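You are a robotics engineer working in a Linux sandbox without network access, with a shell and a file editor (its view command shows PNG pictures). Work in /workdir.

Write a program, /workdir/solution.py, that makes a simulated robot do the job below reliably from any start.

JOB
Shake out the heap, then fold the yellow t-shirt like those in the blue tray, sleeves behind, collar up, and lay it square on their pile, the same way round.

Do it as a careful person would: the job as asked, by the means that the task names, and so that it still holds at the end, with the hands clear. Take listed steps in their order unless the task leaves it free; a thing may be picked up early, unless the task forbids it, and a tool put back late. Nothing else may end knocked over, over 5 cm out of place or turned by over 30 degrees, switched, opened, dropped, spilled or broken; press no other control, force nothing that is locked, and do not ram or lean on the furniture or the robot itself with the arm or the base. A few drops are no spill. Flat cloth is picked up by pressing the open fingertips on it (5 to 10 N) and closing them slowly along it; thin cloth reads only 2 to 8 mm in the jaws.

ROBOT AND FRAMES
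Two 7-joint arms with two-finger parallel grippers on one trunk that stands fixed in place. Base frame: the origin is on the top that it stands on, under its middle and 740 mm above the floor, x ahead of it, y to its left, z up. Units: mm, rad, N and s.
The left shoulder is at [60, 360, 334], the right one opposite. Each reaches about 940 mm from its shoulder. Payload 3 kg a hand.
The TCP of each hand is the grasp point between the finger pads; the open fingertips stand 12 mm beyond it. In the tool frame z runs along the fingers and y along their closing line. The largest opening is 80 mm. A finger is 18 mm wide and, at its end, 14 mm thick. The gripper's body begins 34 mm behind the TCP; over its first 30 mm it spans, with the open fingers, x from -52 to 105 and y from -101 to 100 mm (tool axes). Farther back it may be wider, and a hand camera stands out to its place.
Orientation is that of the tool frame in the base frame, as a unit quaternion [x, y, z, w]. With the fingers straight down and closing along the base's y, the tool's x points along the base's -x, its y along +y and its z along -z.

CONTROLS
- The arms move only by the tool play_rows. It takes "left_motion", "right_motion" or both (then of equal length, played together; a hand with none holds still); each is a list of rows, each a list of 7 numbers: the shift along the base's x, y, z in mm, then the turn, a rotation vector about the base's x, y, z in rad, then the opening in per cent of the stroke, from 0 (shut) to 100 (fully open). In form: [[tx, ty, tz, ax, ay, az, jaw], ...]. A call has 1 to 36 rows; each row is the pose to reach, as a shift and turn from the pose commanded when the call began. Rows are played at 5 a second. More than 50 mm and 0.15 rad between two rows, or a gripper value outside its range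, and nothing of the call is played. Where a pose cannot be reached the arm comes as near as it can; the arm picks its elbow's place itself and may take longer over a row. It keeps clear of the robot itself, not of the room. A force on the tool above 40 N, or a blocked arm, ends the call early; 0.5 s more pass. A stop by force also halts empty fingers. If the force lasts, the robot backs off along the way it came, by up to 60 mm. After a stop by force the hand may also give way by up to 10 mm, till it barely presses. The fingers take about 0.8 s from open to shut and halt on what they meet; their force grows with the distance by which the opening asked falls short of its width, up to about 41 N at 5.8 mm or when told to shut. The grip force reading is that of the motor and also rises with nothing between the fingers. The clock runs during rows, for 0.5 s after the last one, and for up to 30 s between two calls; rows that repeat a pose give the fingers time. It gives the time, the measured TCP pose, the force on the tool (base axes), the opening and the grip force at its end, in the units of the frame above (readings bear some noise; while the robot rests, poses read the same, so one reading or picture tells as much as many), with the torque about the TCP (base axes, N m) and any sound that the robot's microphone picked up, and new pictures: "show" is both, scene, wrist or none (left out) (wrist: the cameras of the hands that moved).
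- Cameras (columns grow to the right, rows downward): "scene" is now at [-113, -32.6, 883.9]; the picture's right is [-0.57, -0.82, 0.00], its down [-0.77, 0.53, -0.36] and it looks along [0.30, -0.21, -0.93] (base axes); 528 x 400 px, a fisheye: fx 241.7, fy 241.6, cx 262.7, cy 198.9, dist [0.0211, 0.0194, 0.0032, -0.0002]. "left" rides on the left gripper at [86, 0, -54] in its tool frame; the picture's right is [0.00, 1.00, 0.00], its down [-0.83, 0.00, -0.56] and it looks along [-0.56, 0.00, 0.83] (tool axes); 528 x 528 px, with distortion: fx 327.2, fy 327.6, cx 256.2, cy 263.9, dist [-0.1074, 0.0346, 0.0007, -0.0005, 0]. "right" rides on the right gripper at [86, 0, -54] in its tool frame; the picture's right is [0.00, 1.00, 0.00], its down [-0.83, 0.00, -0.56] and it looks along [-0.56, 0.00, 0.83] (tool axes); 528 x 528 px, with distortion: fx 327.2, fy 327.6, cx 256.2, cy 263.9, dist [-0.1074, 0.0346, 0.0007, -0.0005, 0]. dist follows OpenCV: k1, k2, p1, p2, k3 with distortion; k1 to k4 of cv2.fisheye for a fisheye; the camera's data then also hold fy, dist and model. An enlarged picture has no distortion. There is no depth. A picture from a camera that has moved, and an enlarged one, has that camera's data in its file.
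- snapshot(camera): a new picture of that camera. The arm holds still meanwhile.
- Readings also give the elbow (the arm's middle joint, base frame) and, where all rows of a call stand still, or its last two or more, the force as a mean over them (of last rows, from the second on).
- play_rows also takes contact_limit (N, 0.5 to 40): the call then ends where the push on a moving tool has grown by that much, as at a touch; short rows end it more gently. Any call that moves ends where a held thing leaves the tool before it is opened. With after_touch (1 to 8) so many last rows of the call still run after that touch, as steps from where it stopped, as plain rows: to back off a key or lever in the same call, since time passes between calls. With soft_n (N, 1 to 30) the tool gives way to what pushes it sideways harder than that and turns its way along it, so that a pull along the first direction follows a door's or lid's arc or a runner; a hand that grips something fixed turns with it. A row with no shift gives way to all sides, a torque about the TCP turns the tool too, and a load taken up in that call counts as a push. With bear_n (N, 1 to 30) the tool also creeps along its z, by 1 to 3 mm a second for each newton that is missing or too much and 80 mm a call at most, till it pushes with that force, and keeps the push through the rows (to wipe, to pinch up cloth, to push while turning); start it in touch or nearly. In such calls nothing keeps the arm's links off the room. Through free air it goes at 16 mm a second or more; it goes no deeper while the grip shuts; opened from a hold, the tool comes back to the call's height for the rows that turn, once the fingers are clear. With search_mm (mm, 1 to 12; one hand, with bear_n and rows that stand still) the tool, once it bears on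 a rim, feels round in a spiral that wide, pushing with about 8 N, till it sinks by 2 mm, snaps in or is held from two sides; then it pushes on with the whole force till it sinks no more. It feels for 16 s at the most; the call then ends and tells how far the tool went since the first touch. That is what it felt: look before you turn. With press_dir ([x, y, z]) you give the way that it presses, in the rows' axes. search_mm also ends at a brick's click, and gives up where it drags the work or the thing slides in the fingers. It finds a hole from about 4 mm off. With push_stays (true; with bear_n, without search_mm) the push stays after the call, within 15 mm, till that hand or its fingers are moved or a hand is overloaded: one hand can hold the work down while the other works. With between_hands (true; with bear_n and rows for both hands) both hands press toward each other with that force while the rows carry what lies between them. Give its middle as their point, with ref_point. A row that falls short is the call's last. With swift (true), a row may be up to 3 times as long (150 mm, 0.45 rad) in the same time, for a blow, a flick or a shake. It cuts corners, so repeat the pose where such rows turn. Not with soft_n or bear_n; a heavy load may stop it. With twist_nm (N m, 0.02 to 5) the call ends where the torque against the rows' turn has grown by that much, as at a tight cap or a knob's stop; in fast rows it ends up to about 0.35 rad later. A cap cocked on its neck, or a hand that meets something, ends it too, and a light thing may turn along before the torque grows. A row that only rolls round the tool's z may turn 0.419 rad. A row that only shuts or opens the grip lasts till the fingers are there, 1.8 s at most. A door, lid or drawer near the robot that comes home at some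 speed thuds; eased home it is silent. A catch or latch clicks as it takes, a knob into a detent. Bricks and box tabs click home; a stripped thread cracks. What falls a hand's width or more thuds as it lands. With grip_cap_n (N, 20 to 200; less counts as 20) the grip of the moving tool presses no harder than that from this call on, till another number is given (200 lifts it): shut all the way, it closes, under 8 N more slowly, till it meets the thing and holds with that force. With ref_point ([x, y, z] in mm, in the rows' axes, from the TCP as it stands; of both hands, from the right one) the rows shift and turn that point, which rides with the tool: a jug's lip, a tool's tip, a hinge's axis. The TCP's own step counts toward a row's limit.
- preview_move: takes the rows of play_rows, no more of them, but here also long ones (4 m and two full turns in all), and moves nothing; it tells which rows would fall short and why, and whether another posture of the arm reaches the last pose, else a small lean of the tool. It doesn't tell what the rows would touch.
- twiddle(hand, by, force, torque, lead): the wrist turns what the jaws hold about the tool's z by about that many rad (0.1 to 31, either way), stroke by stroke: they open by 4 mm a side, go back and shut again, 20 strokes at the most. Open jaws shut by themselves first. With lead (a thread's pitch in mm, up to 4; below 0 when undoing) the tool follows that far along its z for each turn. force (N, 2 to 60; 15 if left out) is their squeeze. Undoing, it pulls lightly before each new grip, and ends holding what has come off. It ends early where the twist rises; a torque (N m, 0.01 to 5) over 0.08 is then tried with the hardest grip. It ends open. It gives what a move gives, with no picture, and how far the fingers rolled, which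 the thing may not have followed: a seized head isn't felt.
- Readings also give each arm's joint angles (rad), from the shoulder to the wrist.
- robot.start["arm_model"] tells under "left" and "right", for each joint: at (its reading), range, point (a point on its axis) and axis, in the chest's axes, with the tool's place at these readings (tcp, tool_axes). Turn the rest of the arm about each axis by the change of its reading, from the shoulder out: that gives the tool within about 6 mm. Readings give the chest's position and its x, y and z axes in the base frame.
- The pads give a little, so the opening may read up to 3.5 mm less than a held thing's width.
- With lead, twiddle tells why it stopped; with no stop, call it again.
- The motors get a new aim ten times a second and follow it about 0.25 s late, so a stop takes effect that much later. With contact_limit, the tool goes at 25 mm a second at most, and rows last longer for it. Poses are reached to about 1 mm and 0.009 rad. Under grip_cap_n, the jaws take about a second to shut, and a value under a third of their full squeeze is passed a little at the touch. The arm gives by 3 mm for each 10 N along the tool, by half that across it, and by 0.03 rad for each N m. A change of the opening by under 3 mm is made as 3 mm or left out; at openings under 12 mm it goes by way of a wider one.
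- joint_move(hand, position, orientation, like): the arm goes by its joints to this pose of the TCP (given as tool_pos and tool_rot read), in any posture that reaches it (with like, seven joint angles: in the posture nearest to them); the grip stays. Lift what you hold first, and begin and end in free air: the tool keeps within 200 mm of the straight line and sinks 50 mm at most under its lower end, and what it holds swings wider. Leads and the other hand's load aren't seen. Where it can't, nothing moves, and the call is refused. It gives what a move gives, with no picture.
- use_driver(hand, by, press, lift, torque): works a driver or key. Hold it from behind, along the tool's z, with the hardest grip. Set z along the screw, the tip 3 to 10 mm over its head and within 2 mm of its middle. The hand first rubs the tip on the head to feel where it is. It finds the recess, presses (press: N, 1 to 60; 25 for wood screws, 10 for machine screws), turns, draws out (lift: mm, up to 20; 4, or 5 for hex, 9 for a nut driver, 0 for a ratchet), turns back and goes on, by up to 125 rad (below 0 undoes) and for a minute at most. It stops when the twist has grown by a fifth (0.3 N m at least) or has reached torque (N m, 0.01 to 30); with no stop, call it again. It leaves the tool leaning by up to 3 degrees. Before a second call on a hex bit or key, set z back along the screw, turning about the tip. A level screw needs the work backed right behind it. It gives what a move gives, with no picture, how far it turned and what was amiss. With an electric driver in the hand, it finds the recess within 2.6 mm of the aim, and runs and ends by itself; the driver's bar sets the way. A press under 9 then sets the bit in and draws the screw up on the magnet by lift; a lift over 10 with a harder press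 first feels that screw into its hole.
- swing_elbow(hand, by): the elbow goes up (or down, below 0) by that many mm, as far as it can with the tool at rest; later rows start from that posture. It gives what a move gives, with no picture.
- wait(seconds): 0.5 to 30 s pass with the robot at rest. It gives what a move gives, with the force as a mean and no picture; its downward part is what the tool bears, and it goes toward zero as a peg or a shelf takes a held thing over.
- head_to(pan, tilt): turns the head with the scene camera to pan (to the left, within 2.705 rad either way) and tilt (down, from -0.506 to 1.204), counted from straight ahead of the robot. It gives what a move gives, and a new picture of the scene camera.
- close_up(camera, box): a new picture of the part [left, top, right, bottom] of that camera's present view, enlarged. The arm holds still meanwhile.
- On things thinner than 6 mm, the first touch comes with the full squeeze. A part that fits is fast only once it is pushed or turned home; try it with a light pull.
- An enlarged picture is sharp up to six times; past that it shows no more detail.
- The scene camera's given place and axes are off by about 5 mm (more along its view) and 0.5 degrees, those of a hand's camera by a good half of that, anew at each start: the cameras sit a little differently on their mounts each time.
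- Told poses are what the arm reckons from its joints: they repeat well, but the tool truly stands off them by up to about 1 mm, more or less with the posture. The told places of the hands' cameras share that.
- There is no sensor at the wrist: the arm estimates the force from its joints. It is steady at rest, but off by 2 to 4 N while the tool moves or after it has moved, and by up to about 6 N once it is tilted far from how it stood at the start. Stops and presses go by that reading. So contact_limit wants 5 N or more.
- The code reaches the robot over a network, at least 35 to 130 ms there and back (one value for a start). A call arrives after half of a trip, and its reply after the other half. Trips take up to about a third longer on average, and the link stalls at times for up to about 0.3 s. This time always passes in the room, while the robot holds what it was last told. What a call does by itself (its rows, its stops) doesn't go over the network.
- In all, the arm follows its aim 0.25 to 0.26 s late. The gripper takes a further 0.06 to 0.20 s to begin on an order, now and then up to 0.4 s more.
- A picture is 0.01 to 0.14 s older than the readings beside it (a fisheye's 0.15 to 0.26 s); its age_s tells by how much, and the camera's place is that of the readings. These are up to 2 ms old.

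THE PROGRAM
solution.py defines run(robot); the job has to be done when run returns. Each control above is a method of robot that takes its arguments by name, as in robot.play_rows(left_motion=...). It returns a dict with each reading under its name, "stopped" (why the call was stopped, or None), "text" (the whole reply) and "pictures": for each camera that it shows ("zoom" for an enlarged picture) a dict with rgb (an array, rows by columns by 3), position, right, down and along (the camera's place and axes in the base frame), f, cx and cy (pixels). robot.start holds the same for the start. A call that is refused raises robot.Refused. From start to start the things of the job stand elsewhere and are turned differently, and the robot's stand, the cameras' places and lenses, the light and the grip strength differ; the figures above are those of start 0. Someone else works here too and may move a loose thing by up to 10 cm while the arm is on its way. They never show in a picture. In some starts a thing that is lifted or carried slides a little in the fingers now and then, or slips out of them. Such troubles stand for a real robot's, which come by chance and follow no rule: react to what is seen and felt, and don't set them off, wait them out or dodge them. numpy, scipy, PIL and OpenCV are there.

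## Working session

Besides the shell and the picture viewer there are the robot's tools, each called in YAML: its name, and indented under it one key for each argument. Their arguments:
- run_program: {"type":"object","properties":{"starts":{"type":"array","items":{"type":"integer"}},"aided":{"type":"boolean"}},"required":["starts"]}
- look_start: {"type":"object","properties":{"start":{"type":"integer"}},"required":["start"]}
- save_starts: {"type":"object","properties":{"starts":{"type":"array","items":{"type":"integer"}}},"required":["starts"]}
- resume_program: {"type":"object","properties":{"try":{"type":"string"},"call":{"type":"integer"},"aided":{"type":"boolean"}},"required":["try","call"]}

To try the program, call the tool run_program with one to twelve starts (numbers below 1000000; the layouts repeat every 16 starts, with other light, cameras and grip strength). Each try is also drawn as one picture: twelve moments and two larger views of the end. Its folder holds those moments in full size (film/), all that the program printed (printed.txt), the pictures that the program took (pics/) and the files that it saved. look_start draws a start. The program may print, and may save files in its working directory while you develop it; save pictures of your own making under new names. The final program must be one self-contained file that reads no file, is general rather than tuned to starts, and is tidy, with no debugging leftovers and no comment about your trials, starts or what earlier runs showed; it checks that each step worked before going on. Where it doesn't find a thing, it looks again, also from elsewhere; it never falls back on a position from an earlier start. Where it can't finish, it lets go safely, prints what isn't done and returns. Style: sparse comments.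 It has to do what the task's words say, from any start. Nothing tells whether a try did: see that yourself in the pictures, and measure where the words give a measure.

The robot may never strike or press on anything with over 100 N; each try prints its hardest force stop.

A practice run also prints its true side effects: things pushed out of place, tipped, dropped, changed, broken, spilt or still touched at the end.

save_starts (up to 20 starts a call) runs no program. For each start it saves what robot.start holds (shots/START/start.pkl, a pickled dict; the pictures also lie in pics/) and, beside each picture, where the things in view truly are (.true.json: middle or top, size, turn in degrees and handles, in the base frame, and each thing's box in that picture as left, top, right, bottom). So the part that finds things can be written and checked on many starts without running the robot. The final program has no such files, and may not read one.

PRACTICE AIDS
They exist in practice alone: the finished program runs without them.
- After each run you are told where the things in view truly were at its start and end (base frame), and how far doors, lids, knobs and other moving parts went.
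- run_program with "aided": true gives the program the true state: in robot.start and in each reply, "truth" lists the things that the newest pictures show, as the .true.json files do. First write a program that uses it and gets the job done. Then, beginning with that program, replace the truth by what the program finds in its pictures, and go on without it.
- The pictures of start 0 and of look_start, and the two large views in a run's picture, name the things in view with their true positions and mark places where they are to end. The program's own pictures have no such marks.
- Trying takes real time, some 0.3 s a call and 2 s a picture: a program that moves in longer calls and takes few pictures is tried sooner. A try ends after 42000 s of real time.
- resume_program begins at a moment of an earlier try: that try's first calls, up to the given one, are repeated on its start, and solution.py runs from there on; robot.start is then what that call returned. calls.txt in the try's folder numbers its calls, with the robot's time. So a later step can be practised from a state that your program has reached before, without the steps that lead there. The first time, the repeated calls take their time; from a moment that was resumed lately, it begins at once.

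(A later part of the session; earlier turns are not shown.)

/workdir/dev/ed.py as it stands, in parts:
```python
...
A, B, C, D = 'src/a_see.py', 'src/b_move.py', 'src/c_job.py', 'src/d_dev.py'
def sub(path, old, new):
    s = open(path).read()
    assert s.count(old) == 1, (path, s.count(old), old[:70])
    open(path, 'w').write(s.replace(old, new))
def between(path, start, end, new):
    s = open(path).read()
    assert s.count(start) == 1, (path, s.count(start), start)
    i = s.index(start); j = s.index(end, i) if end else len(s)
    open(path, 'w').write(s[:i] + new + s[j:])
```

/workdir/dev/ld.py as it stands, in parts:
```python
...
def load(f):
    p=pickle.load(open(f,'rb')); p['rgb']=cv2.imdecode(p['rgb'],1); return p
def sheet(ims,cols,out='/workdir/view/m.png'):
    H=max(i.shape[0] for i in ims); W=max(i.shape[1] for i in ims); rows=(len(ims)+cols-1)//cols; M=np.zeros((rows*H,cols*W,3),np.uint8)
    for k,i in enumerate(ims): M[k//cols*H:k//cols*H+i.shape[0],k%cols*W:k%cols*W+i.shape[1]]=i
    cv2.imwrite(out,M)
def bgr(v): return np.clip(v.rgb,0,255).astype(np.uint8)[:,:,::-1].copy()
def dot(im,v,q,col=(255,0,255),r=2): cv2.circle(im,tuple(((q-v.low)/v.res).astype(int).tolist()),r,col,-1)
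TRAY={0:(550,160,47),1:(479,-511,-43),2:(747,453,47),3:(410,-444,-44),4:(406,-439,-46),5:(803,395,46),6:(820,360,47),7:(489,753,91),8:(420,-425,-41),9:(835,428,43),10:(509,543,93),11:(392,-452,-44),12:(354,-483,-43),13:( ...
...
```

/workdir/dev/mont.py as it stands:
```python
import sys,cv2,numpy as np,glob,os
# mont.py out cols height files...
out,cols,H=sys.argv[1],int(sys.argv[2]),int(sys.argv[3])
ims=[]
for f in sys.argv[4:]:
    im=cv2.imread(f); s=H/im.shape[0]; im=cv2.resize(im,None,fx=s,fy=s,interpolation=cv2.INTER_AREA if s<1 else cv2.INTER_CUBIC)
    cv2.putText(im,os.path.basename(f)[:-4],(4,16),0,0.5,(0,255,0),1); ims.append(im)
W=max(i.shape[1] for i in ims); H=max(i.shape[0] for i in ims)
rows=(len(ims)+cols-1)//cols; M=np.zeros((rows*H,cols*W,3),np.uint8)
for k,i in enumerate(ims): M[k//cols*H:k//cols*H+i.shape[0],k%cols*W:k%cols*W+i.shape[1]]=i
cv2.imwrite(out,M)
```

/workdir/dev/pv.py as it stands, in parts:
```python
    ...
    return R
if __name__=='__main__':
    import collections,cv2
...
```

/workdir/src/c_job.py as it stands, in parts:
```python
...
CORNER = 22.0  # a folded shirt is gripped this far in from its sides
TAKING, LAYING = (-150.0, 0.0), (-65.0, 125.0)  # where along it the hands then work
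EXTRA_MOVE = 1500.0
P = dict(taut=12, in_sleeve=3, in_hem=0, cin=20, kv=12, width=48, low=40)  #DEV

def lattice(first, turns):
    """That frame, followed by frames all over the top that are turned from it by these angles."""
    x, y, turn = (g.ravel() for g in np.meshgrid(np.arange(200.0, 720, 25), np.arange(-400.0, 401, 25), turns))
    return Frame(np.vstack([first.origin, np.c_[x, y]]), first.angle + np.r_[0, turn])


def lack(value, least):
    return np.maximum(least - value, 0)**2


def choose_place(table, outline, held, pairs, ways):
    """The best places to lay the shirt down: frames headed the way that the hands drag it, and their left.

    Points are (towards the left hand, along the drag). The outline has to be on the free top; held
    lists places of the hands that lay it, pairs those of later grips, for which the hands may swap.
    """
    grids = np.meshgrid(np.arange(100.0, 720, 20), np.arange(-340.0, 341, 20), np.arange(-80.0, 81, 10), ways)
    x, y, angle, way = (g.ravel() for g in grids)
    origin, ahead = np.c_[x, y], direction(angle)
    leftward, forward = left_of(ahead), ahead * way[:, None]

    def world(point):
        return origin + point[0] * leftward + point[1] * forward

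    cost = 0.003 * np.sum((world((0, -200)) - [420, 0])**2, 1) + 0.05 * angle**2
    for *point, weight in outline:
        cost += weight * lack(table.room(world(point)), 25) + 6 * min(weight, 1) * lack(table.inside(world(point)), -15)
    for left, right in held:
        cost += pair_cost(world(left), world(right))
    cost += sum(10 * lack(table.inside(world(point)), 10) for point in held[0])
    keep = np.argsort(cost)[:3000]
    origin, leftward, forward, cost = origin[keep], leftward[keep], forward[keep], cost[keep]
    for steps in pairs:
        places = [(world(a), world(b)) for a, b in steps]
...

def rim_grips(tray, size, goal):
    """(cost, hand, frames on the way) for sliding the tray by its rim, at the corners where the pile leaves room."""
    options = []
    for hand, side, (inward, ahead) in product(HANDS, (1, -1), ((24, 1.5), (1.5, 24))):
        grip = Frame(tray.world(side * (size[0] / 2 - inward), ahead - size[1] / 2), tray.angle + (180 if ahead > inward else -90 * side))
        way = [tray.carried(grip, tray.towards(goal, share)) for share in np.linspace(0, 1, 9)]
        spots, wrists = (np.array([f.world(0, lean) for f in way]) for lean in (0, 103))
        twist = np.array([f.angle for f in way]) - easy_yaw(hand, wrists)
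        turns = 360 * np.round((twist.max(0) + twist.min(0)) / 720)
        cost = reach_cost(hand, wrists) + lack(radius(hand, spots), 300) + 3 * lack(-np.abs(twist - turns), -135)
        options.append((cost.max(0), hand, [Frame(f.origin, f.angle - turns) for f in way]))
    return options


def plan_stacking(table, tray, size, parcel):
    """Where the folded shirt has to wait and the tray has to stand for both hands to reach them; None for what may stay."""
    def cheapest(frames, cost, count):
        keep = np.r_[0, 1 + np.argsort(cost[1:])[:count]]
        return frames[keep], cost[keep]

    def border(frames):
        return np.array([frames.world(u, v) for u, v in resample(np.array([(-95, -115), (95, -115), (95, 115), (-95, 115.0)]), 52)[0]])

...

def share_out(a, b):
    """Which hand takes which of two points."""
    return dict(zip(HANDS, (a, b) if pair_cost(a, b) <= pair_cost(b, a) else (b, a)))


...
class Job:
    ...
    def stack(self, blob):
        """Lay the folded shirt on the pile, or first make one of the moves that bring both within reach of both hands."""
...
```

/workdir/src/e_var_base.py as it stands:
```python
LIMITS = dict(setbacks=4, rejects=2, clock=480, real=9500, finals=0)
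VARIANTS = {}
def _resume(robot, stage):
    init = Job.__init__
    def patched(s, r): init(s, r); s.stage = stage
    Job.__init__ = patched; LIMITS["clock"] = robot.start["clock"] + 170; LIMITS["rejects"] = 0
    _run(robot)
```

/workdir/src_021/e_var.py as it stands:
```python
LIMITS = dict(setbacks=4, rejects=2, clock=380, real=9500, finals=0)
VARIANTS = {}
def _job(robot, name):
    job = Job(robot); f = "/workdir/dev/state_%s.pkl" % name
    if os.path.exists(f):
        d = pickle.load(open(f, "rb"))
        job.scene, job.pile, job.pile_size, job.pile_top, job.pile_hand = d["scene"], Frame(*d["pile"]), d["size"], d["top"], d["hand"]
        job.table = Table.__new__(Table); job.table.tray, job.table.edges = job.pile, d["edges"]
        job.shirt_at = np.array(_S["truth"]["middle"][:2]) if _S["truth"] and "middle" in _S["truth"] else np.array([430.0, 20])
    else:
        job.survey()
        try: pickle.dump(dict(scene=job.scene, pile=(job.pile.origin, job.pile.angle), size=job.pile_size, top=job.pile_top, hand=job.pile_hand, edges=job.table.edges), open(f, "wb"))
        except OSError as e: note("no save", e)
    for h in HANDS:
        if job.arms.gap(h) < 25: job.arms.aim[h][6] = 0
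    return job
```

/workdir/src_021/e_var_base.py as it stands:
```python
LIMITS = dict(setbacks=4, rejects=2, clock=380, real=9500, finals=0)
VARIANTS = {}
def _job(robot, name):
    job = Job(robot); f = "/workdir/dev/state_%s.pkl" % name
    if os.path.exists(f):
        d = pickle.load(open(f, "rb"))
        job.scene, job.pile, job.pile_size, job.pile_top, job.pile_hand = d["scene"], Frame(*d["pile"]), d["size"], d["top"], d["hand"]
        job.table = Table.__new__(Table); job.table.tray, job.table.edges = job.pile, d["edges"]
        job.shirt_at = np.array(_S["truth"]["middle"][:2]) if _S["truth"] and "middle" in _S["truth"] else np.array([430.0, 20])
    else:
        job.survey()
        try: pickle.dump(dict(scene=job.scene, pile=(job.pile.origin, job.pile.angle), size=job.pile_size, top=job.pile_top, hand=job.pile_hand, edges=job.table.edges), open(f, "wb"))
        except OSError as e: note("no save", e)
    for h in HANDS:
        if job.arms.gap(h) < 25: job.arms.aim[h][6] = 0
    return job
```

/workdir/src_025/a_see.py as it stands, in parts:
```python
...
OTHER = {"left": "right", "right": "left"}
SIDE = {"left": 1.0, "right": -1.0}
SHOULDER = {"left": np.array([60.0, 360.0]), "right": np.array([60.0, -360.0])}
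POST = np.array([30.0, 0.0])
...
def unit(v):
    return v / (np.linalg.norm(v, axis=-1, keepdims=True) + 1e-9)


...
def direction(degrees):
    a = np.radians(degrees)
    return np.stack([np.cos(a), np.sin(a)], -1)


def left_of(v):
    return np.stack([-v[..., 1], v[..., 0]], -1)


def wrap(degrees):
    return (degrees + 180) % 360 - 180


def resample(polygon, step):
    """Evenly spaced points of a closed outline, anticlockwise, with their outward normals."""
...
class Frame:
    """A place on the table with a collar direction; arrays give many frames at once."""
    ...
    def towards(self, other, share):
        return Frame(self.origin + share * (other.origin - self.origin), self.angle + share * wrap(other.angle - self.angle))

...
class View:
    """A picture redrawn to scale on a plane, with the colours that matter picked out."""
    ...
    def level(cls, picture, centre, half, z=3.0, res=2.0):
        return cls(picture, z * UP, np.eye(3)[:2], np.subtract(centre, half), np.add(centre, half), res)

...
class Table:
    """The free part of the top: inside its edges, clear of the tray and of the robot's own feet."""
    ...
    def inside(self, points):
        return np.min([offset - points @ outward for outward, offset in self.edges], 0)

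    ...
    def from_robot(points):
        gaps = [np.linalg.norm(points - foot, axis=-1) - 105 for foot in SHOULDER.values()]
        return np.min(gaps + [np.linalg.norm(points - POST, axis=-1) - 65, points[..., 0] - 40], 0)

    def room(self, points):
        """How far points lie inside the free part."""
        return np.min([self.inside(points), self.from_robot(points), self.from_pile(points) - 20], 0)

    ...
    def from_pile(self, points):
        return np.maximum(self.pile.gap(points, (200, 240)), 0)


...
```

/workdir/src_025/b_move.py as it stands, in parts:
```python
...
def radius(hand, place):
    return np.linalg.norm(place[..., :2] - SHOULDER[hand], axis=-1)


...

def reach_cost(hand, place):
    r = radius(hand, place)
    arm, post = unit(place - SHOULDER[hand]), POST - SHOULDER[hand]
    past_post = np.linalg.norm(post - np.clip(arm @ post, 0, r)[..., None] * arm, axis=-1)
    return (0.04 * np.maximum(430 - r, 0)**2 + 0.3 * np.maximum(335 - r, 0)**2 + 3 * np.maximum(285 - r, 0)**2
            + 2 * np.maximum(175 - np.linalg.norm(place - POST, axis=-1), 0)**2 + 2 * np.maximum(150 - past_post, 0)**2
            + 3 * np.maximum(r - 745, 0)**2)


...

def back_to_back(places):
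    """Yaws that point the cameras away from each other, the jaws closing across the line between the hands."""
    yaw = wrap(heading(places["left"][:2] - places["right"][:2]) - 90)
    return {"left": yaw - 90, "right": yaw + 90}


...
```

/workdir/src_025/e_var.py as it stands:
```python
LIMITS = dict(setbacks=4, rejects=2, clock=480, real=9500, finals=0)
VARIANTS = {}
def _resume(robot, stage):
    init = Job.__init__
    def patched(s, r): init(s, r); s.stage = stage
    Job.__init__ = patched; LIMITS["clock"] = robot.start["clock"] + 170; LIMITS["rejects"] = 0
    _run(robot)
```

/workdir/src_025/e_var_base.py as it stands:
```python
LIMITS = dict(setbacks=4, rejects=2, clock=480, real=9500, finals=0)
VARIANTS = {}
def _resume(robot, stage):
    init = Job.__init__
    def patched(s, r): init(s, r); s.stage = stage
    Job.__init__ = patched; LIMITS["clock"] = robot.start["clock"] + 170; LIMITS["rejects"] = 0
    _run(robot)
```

```bash
cd /workdir; cp -r src src_025b; cp src/e_var_base.py src/e_var.py; cat > /tmp/e.py <<'EOF'
import sys; sys.path.insert(0,'/workdir/dev')
from ed import *
between(B,'def reach_cost(','def back_to_back(','''def lack(value, least):
    return np.maximum(least - value, 0)**2


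def reach_cost(hand, place, z=0.0):
    """Some hundreds where a place at about that height is awkward to reach, over ten thousand where it cannot be."""
    r = radius(hand, place)
    arm, post = unit(place - SHOULDER[hand]), POST - SHOULDER[hand]
    past_post = np.linalg.norm(post - np.clip(arm @ post, 0, r)[..., None] * arm, axis=-1)
    near = sum(weight * lack(r - 0.2 * z, least) for weight, least in ((0.03, 430), (0.3, 325), (3, 260)))
    return near + 2 * lack(past_post, 190) + lack(radius(OTHER[hand], place), 280) + 3 * lack(-r, -760)


def pair_cost(left, right, z=0.0):
    """Grows as two hands get out of easy reach or into the way of each other's arm."""
    apart = np.linalg.norm(left - right, axis=-1)
    lean = unit(left - right) * np.clip(0.6 * (205 - apart), 0, 40)[..., None]
    cost = reach_cost("left", left + lean, z) + reach_cost("right", right - lean, z)
    for hand, own, other in (("left", left, right), ("right", right, left)):
        arm = unit(own - SHOULDER[hand])
        aside = -SIDE[hand] * np.sum((other - own) * left_of(arm), -1)
        needed = np.clip(0.55 * (radius(hand, own) + 0.5 * z - 0.9 * apart - 394), 20, 0.4 * apart + 60)
        cost = cost + 3 * lack(aside, needed) * (np.sum((other - own) * arm, -1) < 0)
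    return cost


''')
between(C,'def lack(','def rim_grips(','''def two_hand_cost(poses):
    """The cost of some (point, point, height) in a row, whichever hand takes which point."""
    return np.minimum(sum(pair_cost(a, b, z) for a, b, z in poses), sum(pair_cost(b, a, z) for a, b, z in poses))


def corner_cost(frame, side, stations):
    """The cost of holding a folded shirt by its corners, the left hand at that side of it."""
    return sum(pair_cost(frame.world(70 * side, v), frame.world(-70 * side, v), z) for v, z in stations)


def rank_places(table, outline, half, drag, ways, later):
    """Places to lay the shirt down, the best first, as (cost, frame headed the way of the drag, side of the left hand).

    The outline, given in that frame with the left hand at +u, has to be on the free top; later gives further costs.
    """
    x, y, angle, way = (g.ravel() for g in np.meshgrid(np.arange(100.0, 720, 20), np.arange(-340.0, 341, 20), np.arange(-100.0, 101, 10), ways))
    frames, sides = Frame(np.c_[x, y], angle + 90 - 90 * way), -way
    cost = 0.002 * np.sum((frames.world(0, -200) - [420, 0])**2, 1) + 0.05 * angle**2
    for u, v, weight in outline:
        points = frames.world(u * sides[:, None], v)
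        cost += weight * lack(table.room(points), 25) + 6 * min(weight, 1) * lack(table.inside(points), -15)
    for v, z in ((0, 0), (-drag, 150)):
        hands = [frames.world(u * sides[:, None], v) for u in (half, -half)]
        cost += pair_cost(*hands, z) + (z == 0) * sum(10 * lack(table.inside(place), 10) for place in hands)
    for stage, count in zip(later, (4000, 400)):
        keep = np.argsort(cost)[:count]
        frames, sides, cost = frames[keep], sides[keep], cost[keep] + stage(frames[keep], sides[keep][:, None])
    places = []
    for _ in range(6):
        best = np.argmin(cost)
        places.append((cost[best], frames[best], sides[best]))
        cost[np.linalg.norm(np.c_[frames.origin - frames.origin[best], 150 * (frames.along - frames.along[best])], axis=1) < 50] = np.inf
    return places


def side_fold_cost(table, shirts):
    """How awkward it is to fold both sides of shirts that lie so."""
    cost = 0
    for s in (1, -1):
        poses = [(shirts.world(s * u, -120), shirts.world(s * w, -400), 0) for u, w in ((215, 135), (-25, 55))]
        cost += 0.6 * two_hand_cost(poses) + sum(0.5 * lack(table.from_pile(p), 115) for p in poses[0][:2])
    return cost


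def cross_fold_cost(shirts, slide):
    stations = ((-15, 30), (slide - 15, 0), (slide - 230, 150), (slide - 445, 50))
    return 3 * slide + np.minimum(*(corner_cost(shirts, side, stations) for side in (1, -1)))


''')
between(C,'def plan_stacking(','def share_out(','''def border(parcels):
    return np.array([parcels.world(u, v) for u, v in resample(np.array([(-95, -115), (95, -115), (95, 115), (-95, 115.0)]), 52)[0]])


def slide_cost(table, tray, size, goals):
    """How awkward it is to slide the tray to each of these places."""
    cost = np.min([cost for cost, _, _ in rim_grips(tray, size, goals)], 0) + 3 * lack(table.inside(goals.origin), 90)
    for pose in (tray.towards(goals, share) for share in np.linspace(0.125, 1, 8)):
        cost += 5 * lack(np.maximum(table.inside(pose.origin), -tray.gap(pose.origin, size)), 20)
        cost += sum(5 * lack(pose.gap(foot, size), 125) for foot in SHOULDER.values()) + 5 * lack(pose.gap(POST, size), 90)
    return cost + EXTRA_MOVE + np.linalg.norm(goals.origin - tray.origin, axis=1) + 6 * np.abs(goals.angle - tray.angle)


class Docks:
    """Places of the tray, its present one first, at which both hands reach over the pile."""

    def __init__(self, table, tray, size):
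        self.tray, self.size = tray, size
        frames = lattice(tray, np.arange(-150, 151, 15), 30)
        kept = []
        for side in (1, -1):
            cost = corner_cost(frames, side, LAYING)
            near = np.r_[0, 1 + np.argsort((cost + 3 * lack(table.inside(frames.origin), 90))[1:])[:2000]]
            cost = cost[near] + np.r_[0, slide_cost(table, tray, size, frames[near[1:]])]
            kept += [(near[k], side, cost[k]) for k in np.r_[0, 1 + np.argsort(cost[1:])[:120]]]
        index, self.sides, self.costs = map(np.array, zip(*kept))
        self.frames, self.moved = frames[index], index > 0

    def table_of_costs(self, parcels):
        """For each dock and each folded shirt, how awkward it is to bring them together."""
        docks, side = self.frames[:, None, None], self.sides[:, None]
        gap = np.min([self.tray.towards(docks, share).gap(border(parcels), self.size).min(1) for share in (0.5, 0.8, 1)], 0)
        hands = np.array([parcels.world(u, v) for u in (-70, 70) for v in (-150, -90)])
        taking = np.where(side > 0, *(corner_cost(parcels, s, TAKING) for s in (1, -1)))
        turn = wrap(parcels.angle + 90 + 90 * side) - wrap(self.frames.angle[:, None] + 90 + 90 * side)
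        return (self.costs[:, None] + taking + 8 * np.abs(turn) + lack(docks.gap(hands, self.size).min(1), 100)
                + 8 * lack(gap, 35) * self.moved[:, None])

    def cost(self, parcels):
        return self.table_of_costs(parcels).min(0)


def finish_cost(docks, shirts, slide):
    """How awkward it is to fold strips across, after drawing them along that far, and to stack them."""
    return cross_fold_cost(shirts, slide) + docks.cost(Frame(shirts.world(0, slide - 340), shirts.angle + 180))


''')
sub(C,'''def lattice(first, turns):''','''def lattice(first, turns, step):''')
sub(C,'np.arange(200.0, 720, 25), np.arange(-400.0, 401, 25), turns','np.arange(200.0, 720, step), np.arange(-400.0, 401, step), turns')
sub(C,'TAKING, LAYING = (-150.0, 0.0), (-65.0, 125.0)  # where along it the hands then work','TAKING, LAYING = ((-150, 0), (0, 190)), ((125, 190), (-115, 60))  # where along it, and how high, the hands then work')
sub(C,'EXTRA_MOVE = 1500.0','EXTRA_MOVE = 1000.0')
EOF
python3 /tmp/e.py; dev/build.sh; cat > dev/t11.py <<'EOF'
from ld import *
import time
ED={0:[(-46,506),(44,416)],1:[(46,538),(-44,609)],2:[(-46,402),(43,765)],3:[(46,545),(-44,513)],4:[(44,525),(-46,507)],5:[(-45,515),(44,757)],6:[(-46,522),(43,756)],7:[(0,718),(89,663)],8:[(44,542),(-45,507)],9:[(-45,470),(44,803)],10:[(-1,718),(89,461)],11:[(45,534),(-45,508)],12:[(44,542),(-46,503)],13:[(-1,714),(89,454)],14:[(0,702),(90,552)],15:[(-46,458),(43,378)]}
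SZ=np.array([228.,288])
def table(L):
    T=S.Frame(TRAY[L][:2],TRAY[L][2]+90.); t=S.Table.__new__(S.Table); t.pile=T; t.edges=[(S.direction(a),o) for a,o in ED[L]]; return t,T
def spread(t,docks,way,held_at=-70,half=135):
    by_hem=held_at<-213; depth=-held_at if by_hem else 426+held_at
    outline=[(s*u,held_at-v if by_hem else v-held_at,w) for s in (1,-1) for u,v,w in ((60,10,4),(130,-40,1),(250,-105,2),(205,-188,1),(170,-426,4),(160,-300,1),(0,-426,1))]
    sh=lambda f:S.Frame(f.world(0,held_at if by_hem else -held_at),f.angle+180*by_hem)
    def first(f,_):
        s=sh(f); return S.side_fold_cost(t,s)+np.min([S.cross_fold_cost(s,k) for k in (0,60,120)],0)
    def second(f,_):
        s=sh(f); return np.min([S.finish_cost(docks,s,k) for k in (0,60,120)],0)-np.min([S.cross_fold_cost(s,k) for k in (0,60,120)],0)
    c,f,side=S.rank_places(t,outline,half,depth+37,(way,),(first,second))[0]
    return c,sh(f)
def plot(t,T,docks,c,s,name):
    s1=s[None] if np.ndim(s.angle) else S.Frame(s.origin[None],np.array([s.angle]))
    fin=[S.finish_cost(docks,s1,k)[0] for k in (0,60,120)]; k=60*int(np.argmin(fin)); P=S.Frame(s1.world(0,k-340),s1.angle+180); d=np.argmin(docks.table_of_costs(P)[:,0]); D=docks.frames[d]
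    print(name,'cost %d'%c,s.origin.round(),int(S.wrap(s.angle)),'side %d cross %d slide %d dock %d (%d) at'%(S.side_fold_cost(t,s1)[0],S.cross_fold_cost(s1,k)[0],k,docks.cost(P)[0],docks.costs[d]),D.origin.round(),int(S.wrap(D.angle)))
    im=np.zeros((215,250,3),np.uint8); px=lambda q:(int(125-q[1]/5.5),int(195-q[0]/5.5))
    g=np.stack(np.meshgrid((125-np.arange(250))*5.5,(195-np.arange(215))*5.5)[::-1],-1); im[t.inside(g)>0]=(60,80,100); im[t.from_robot(g)<0]=(120,120,120)
    def box(F,w,l,c):
        cv2.polylines(im,[np.array([px(F.world(u*w/2,v*l/2)) for u,v in((1,1),(1,-1),(-1,-1),(-1,1))])],True,c); cv2.line(im,px(F.origin),px(F.world(0,l/2)),c)
    box(T,228,288,(255,150,0)); box(D,228,288,(255,255,0)); box(P[0],190,225,(255,255,255))
    cv2.polylines(im,[np.array([px(s.world(u,v)) for u,v in S.SHIRT])],True,(0,200,255))
    cv2.putText(im,'%s %d'%(name,c),(3,12),0,.45,(0,255,0),1); return im
if __name__=='__main__':
    ims=[]
    for L in (1,3,4,8,11,12,2,5,6,9,7,10,13,14,0,15):
        t,T=table(L); t0=time.time(); docks=S.Docks(t,T,SZ); t1=time.time()
        for way in (1,-1): ims.append(plot(t,T,docks,*spread(t,docks,way),'L%d w%d'%(L,way)))
    print(t1-t0,(time.time()-t1)/2); sheet(ims,8)
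EOF
python3 dev/t11.py
```

```text
1670 solution.py
L1 w1 cost 16132 [ 420. -250.] -90 side 1354 cross 2989 slide 0 dock 6185 (1771) at [ 500. -220.] 17
L1 w-1 cost 15581 [ 286. -145.] -140 side 1083 cross 3354 slide 0 dock 7199 (1771) at [ 500. -220.] 17
L3 w1 cost 37062 [ 348. -189.] -100 side 5735 cross 4667 slide 0 dock 13126 (2155) at [ 440. -160.] 31
L3 w-1 cost 36622 [226. -65.] -140 side 10351 cross 11747 slide 0 dock 7994 (2155) at [ 440. -160.] 31
L4 w1 cost 47361 [ 464. -206.] -70 side 3064 cross 8488 slide 0 dock 12857 (2112) at [ 440. -160.] 29
L4 w-1 cost 47449 [226. -85.] -140 side 8727 cross 13972 slide 0 dock 14175 (2112) at [ 440. -160.] 29
L8 w1 cost 42203 [ 348. -189.] -100 side 5735 cross 4667 slide 0 dock 13937 (2247) at [ 470. -130.] 19
L8 w-1 cost 40467 [226. -65.] -140 side 10351 cross 11747 slide 0 dock 8614 (2247) at [ 470. -130.] 19
L11 w1 cost 42865 [ 348. -189.] -100 side 5735 cross 4667 slide 0 dock 13192 (2221) at [ 440. -160.] 31
L11 w-1 cost 42773 [226. -65.] -140 side 10351 cross 11747 slide 0 dock 8061 (2221) at [ 440. -160.] 31
L12 w1 cost 53363 [ 400. -190.] -90 side 2467 cross 4935 slide 0 dock 19620 (2932) at [ 440. -130.] 92
L12 w-1 cost 53889 [206. -45.] -140 side 16014 cross 18516 slide 0 dock 9102 (2776) at [ 440. -130.] 32
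L2 w1 cost 43789 [545. 294.] 50 side 6917 cross 15375 slide 0 dock 3802 (1226) at [590. 290.] 137
L2 w-1 cost 63332 [452. 349.] 80 side 15116 cross 10530 slide 0 dock 3726 (1619) at [620. 290.] 137
L5 w1 cost 12299 [ 440. -170.] -90 side 1054 cross 1551 slide 120 dock 1956 (1365) at [560. 320.] 151
L5 w-1 cost 12800 [492. 309.] 80 side 2810 cross 3565 slide 0 dock 2583 (1365) at [560. 320.] 151
L6 w1 cost 10068 [ 440. -170.] -90 side 1054 cross 1551 slide 120 dock 1996 (1522) at [650. 260.] 137
L6 w-1 cost 10182 [460. 310.] 90 side 1746 cross 1246 slide 0 dock 3308 (1728) at [560. 320.] 152
L9 w1 cost 21966 [ 420. -130.] -90 side 3428 cross 2317 slide 120 dock 3073 (1381) at [650. 260.] 133
L9 w-1 cost 25771 [472. 329.] 80 side 7458 cross 6166 slide 0 dock 3167 (1381) at [650. 260.] 133
L7 w1 cost 5096 [428. 249.] 100 side 311 cross 921 slide 0 dock 2974 (2437) at [620. 290.] -44
L7 w-1 cost 4191 [270.   0.] -180 side 0 cross 1105 slide 0 dock 2666 (2413) at [560. 290.] -29
L10 w1 cost 4804 [428. 249.] 100 side 311 cross 921 slide 0 dock 2682 (2130) at [620. 290.] -42
L10 w-1 cost 3940 [270.   0.] -180 side 0 cross 1105 slide 0 dock 2351 (2135) at [530. 320.] -27
L13 w1 cost 4922 [428. 249.] 100 side 311 cross 921 slide 0 dock 2800 (2159) at [590. 290.] -31
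L13 w-1 cost 4327 [250.   0.] -180 side 0 cross 1454 slide 0 dock 2407 (2159) at [560. 320.] -31
L14 w1 cost 5443 [428. 249.] 100 side 311 cross 921 slide 0 dock 2854 (2181) at [560. 320.] -42
L14 w-1 cost 4392 [250.   0.] -180 side 0 cross 1454 slide 0 dock 2472 (2256) at [530. 320.] -27
L0 w1 cost 89658 [ 475. -241.] -60 side 21788 cross 10048 slide 60 dock 1002 (0) at [550. 160.] 137
L0 w-1 cost 101702 [ 392. -289.] -80 side 23285 cross 16687 slide 0 dock 1773 (0) at [550. 160.] 137
L15 w1 cost 166277 [ 415. -221.] -60 side 40831 cross 19775 slide 120 dock 3274 (0) at [531. 117.] 132
L15 w-1 cost 191137 [ 352. -269.] -80 side 26265 cross 37844 slide 60 dock 4692 (0) at [531. 117.] 132
0.12100052833557129 1.9208871126174927
```

View /workdir/view/m.png

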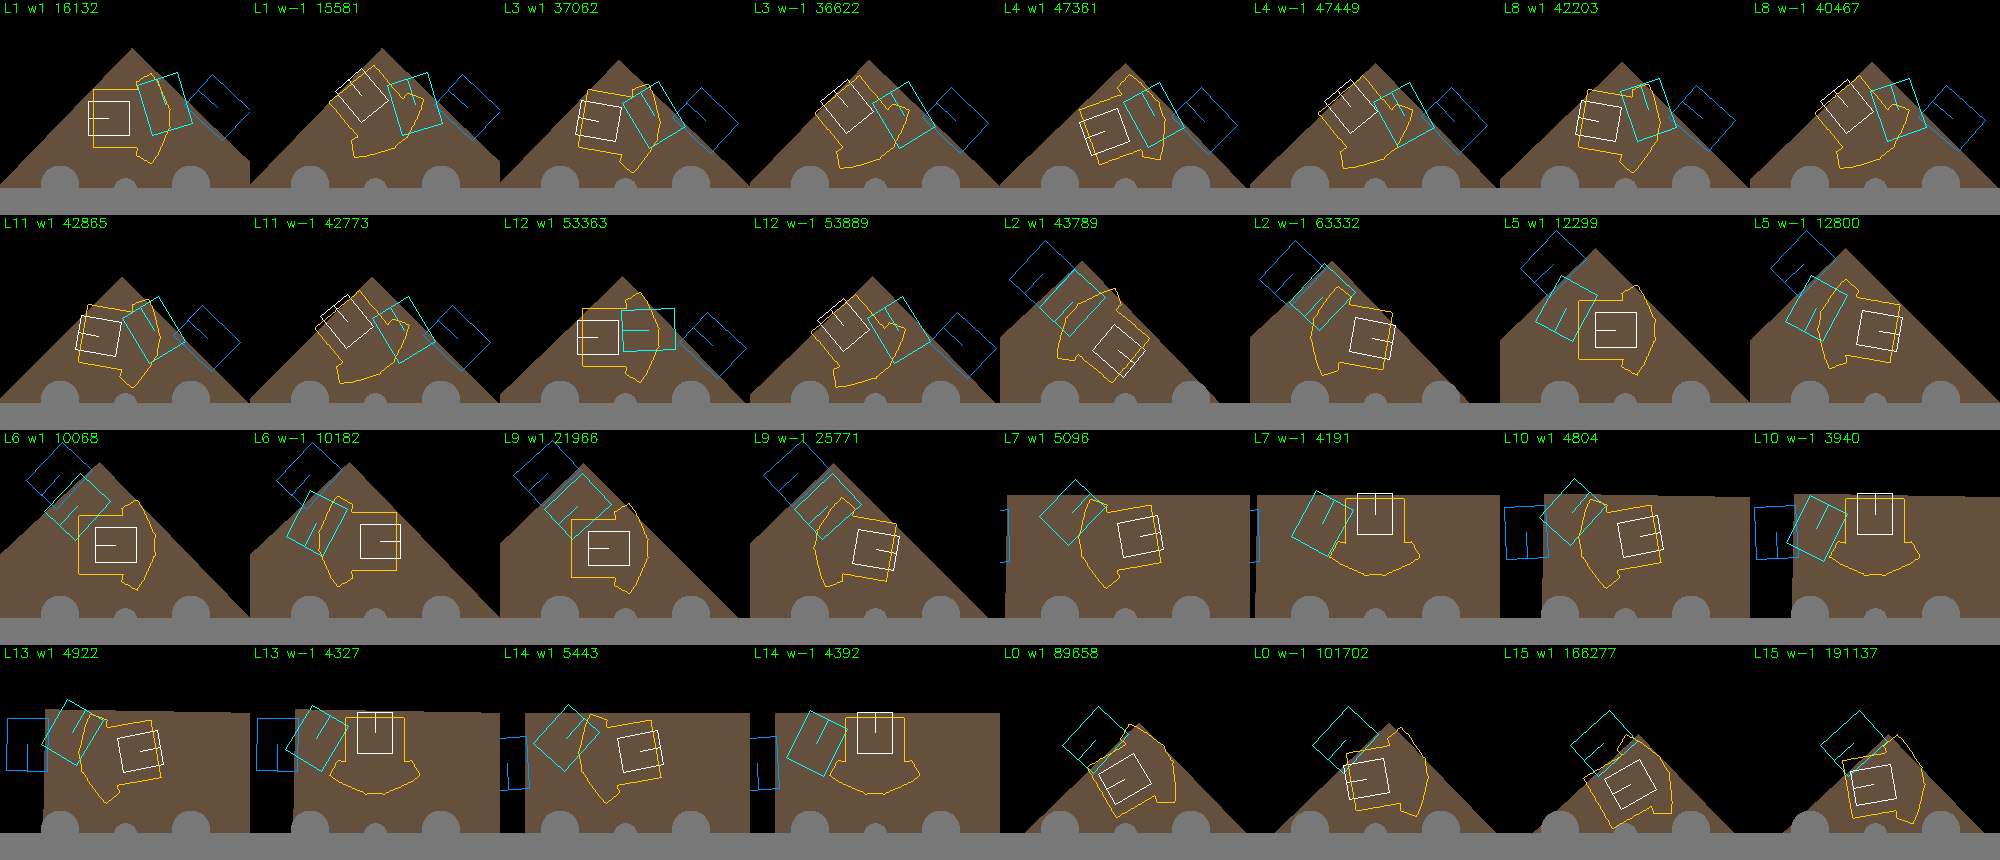

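```bash
cd /workdir; for s in 65 66 67 68 69 70 71 72 73 75 77 78; do grep -a -A14 ' strip \[' runs/025_start$s/log.txt | grep -a 'draw [0-9]* strip\|gaps' | sed 's/.*draw \([0-9]*\) strip.*/d\1/; s/.*gaps//' | tr '\n' ' ' | sed "s/^/$s: /"; echo; done; r=runs/025_start; python3 dev/mont.py view/m.png 5 390 $(for s in 65 66 67 68 69 70 71 72 75 77; do ls ${r}$s/d*_strip.png | head -1; done)
```

```text
65: d13  [3.4, 2.5] 
66: d20  [0.0, 1.5]  [3.0, 1.5] d38 d39  [1.3, 3.4] d41  [4.6] 
67: d20  [2.6, 0.0] d22  [5.6] d34  [3.6, 2.3] 
68: d18  [3.5, 0.0]  [3.5, 3.6] d43  [3.4, 0.0]  [3.2, 3.8] 
69: d12  [3.7, 3.5] 
70: d16  [0.3, 2.3]  [3.6, 2.2] 
71: d15  [1.9, 2.6] 
72: d19  [2.9, 3.8] 
73: d15  [3.2, 2.0] 
75: d26  [2.2, 0.0] d28  [4.7] d47  [2.5, 3.8] 
77: d16  [0.0, 3.6]  [2.7, 3.6] 
78: d15  [3.8, 2.8] 
```

View /workdir/view/m.png

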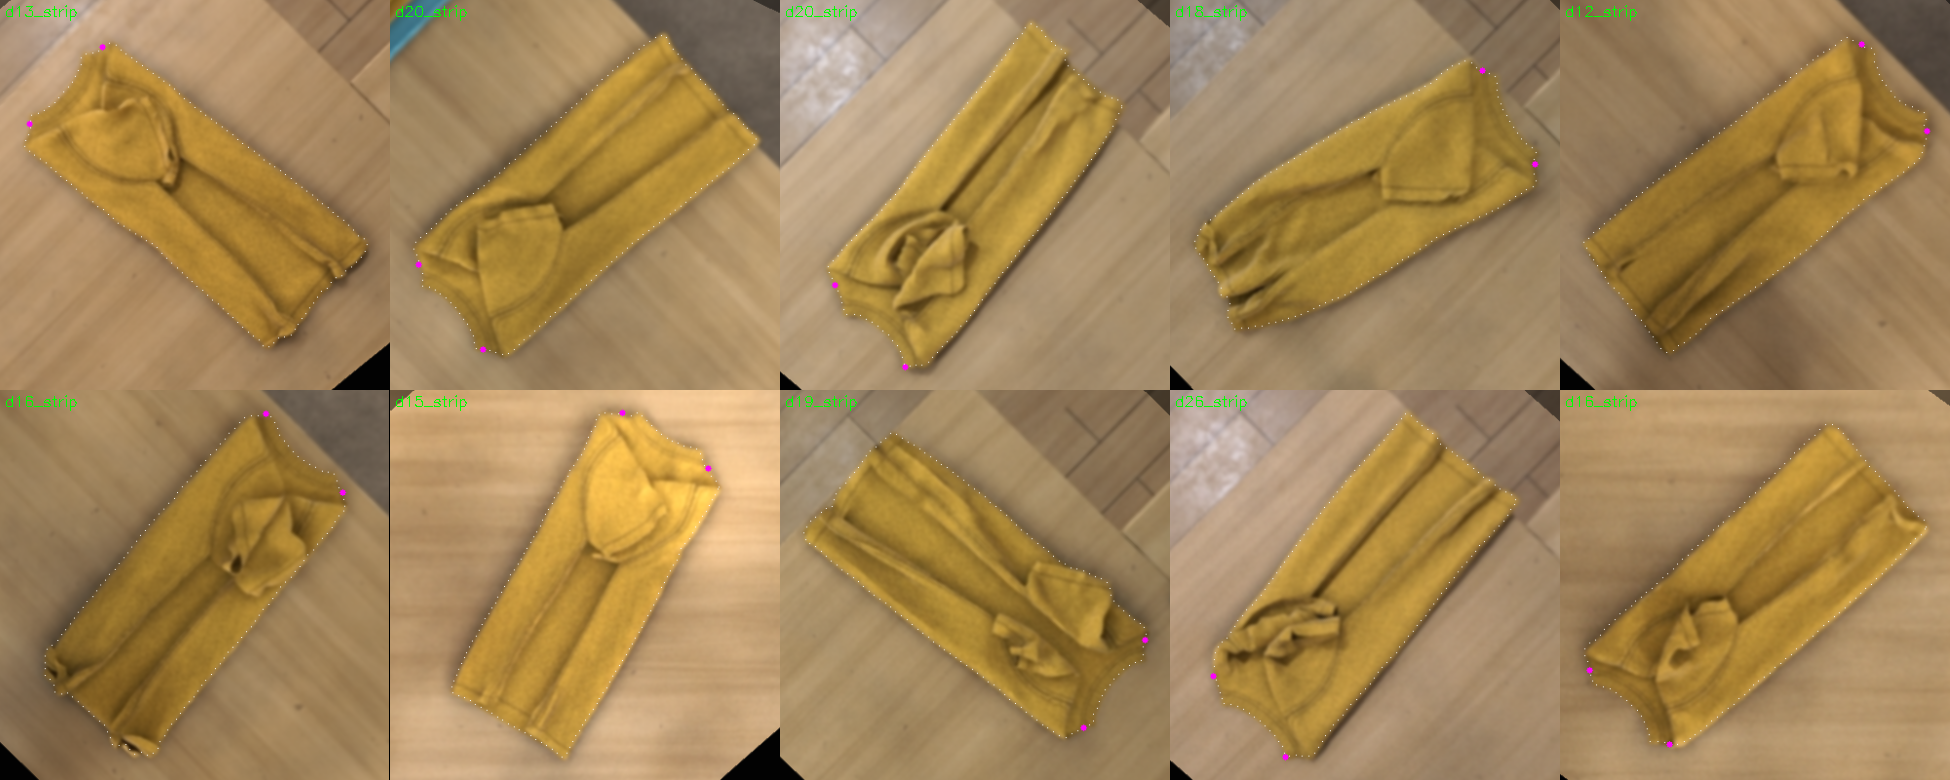

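```bash
cd /workdir; r=runs/025_start; f=""; for p in "67 20" "70 16" "72 19" "75 26" "77 16" "69 12"; do set -- $p; for k in 2 1 0; do f="$f $(ls ${r}$1/d$(printf %02d $(($2-k)))_*.png)"; done; done; python3 dev/mont.py view/m.png 6 325 $f
```

```text
(no output)
```

View /workdir/view/m.png

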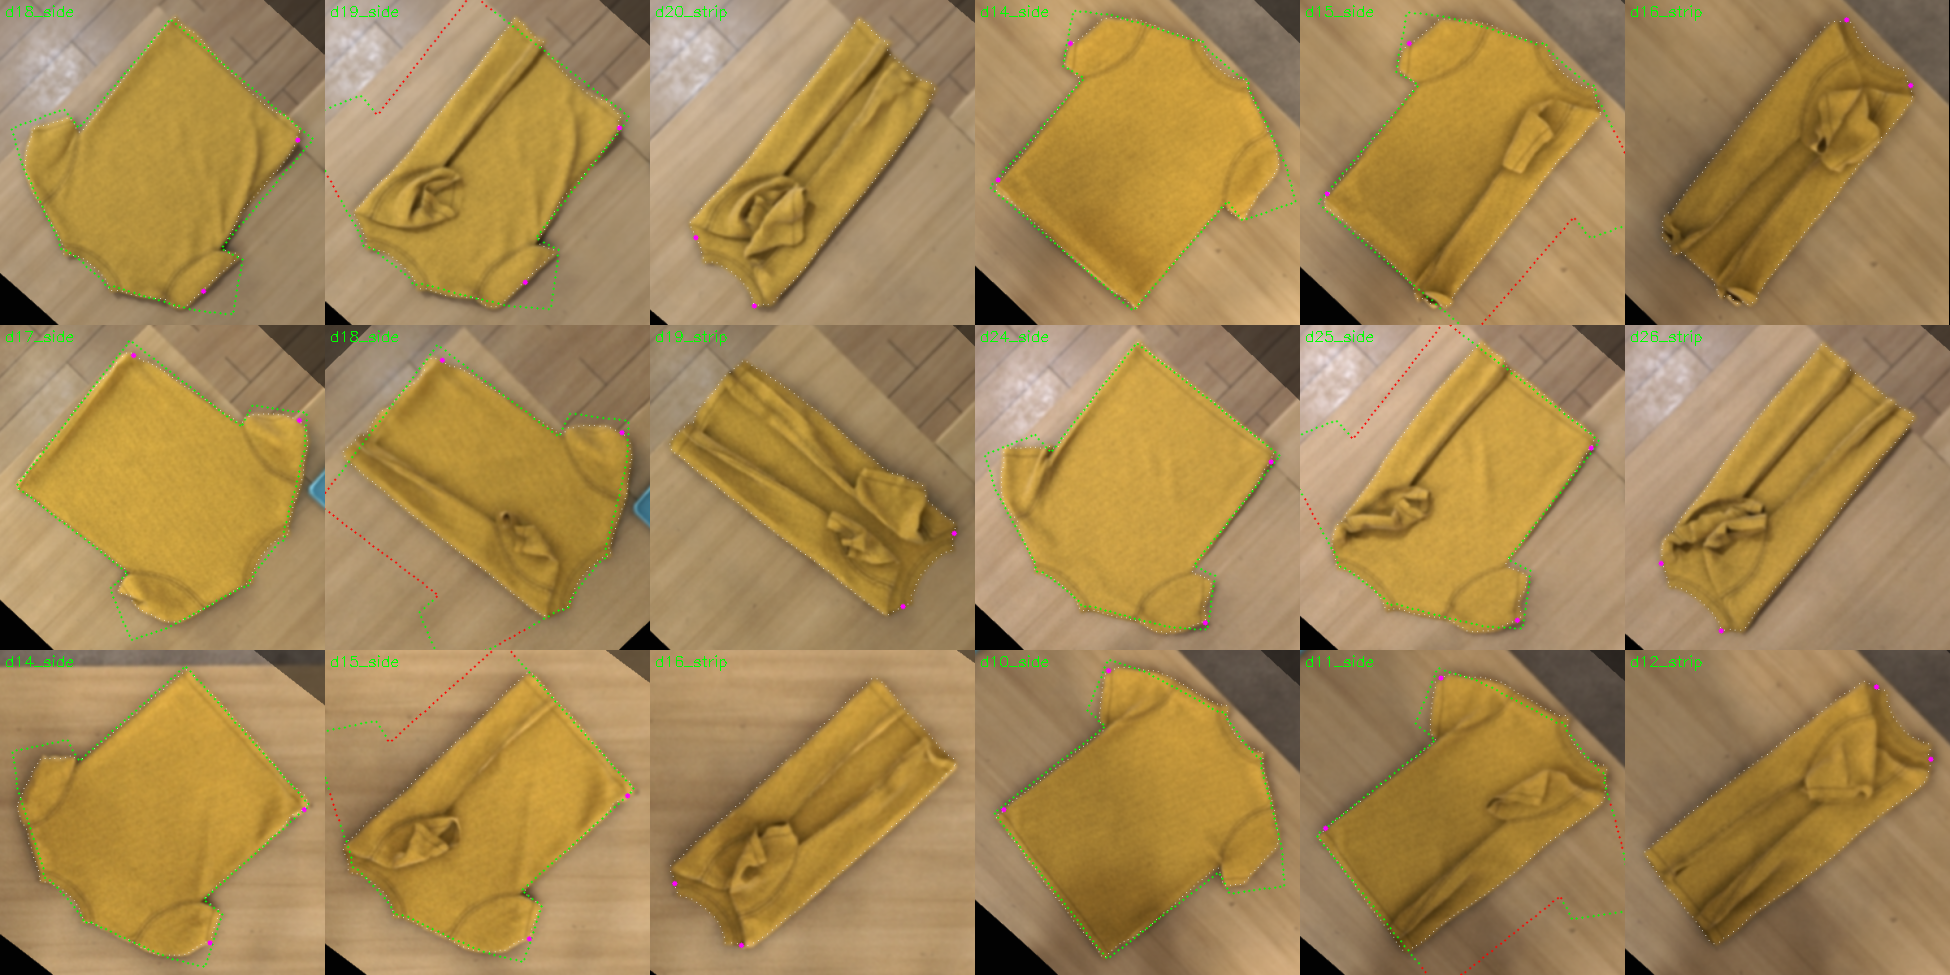

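```bash
cd /workdir; ls runs/*_start0/k*scene* runs/*_start15/k*scene* runs/*_start48/k*scene* runs/*_start63/k*scene* runs/*_start66/k*scene* runs/*_start68/k*scene* 2>/dev/null; cat > dev/t12.py <<'EOF'
from ld import *
ims=[]
for f in sys.argv[1:]:
    p=load('/workdir/'+f); v=S.View.level(p,(450,0),(600,750),z=0,res=2.4); im=bgr(v)
    for x in range(0,1001,100):
        for y in range(-700,701,100): dot(im,v,np.array([x,y]),(255,0,255) if x and y else (0,255,0),1)
    ims.append(np.ascontiguousarray(np.rot90(im)[:,::-1]))
sheet(ims,2)
EOF
```

```text
runs/021_start48/k007_scene.pkl
runs/021_start63/k007_scene.pkl
runs/025_start66/k009_scene.pkl
runs/025_start68/k010_scene.pkl
```

```bash
cd /workdir; python3 dev/t12.py runs/021_start48/k007_scene.pkl runs/021_start63/k007_scene.pkl runs/025_start66/k009_scene.pkl runs/025_start68/k010_scene.pkl
```

```text
(no output)
```

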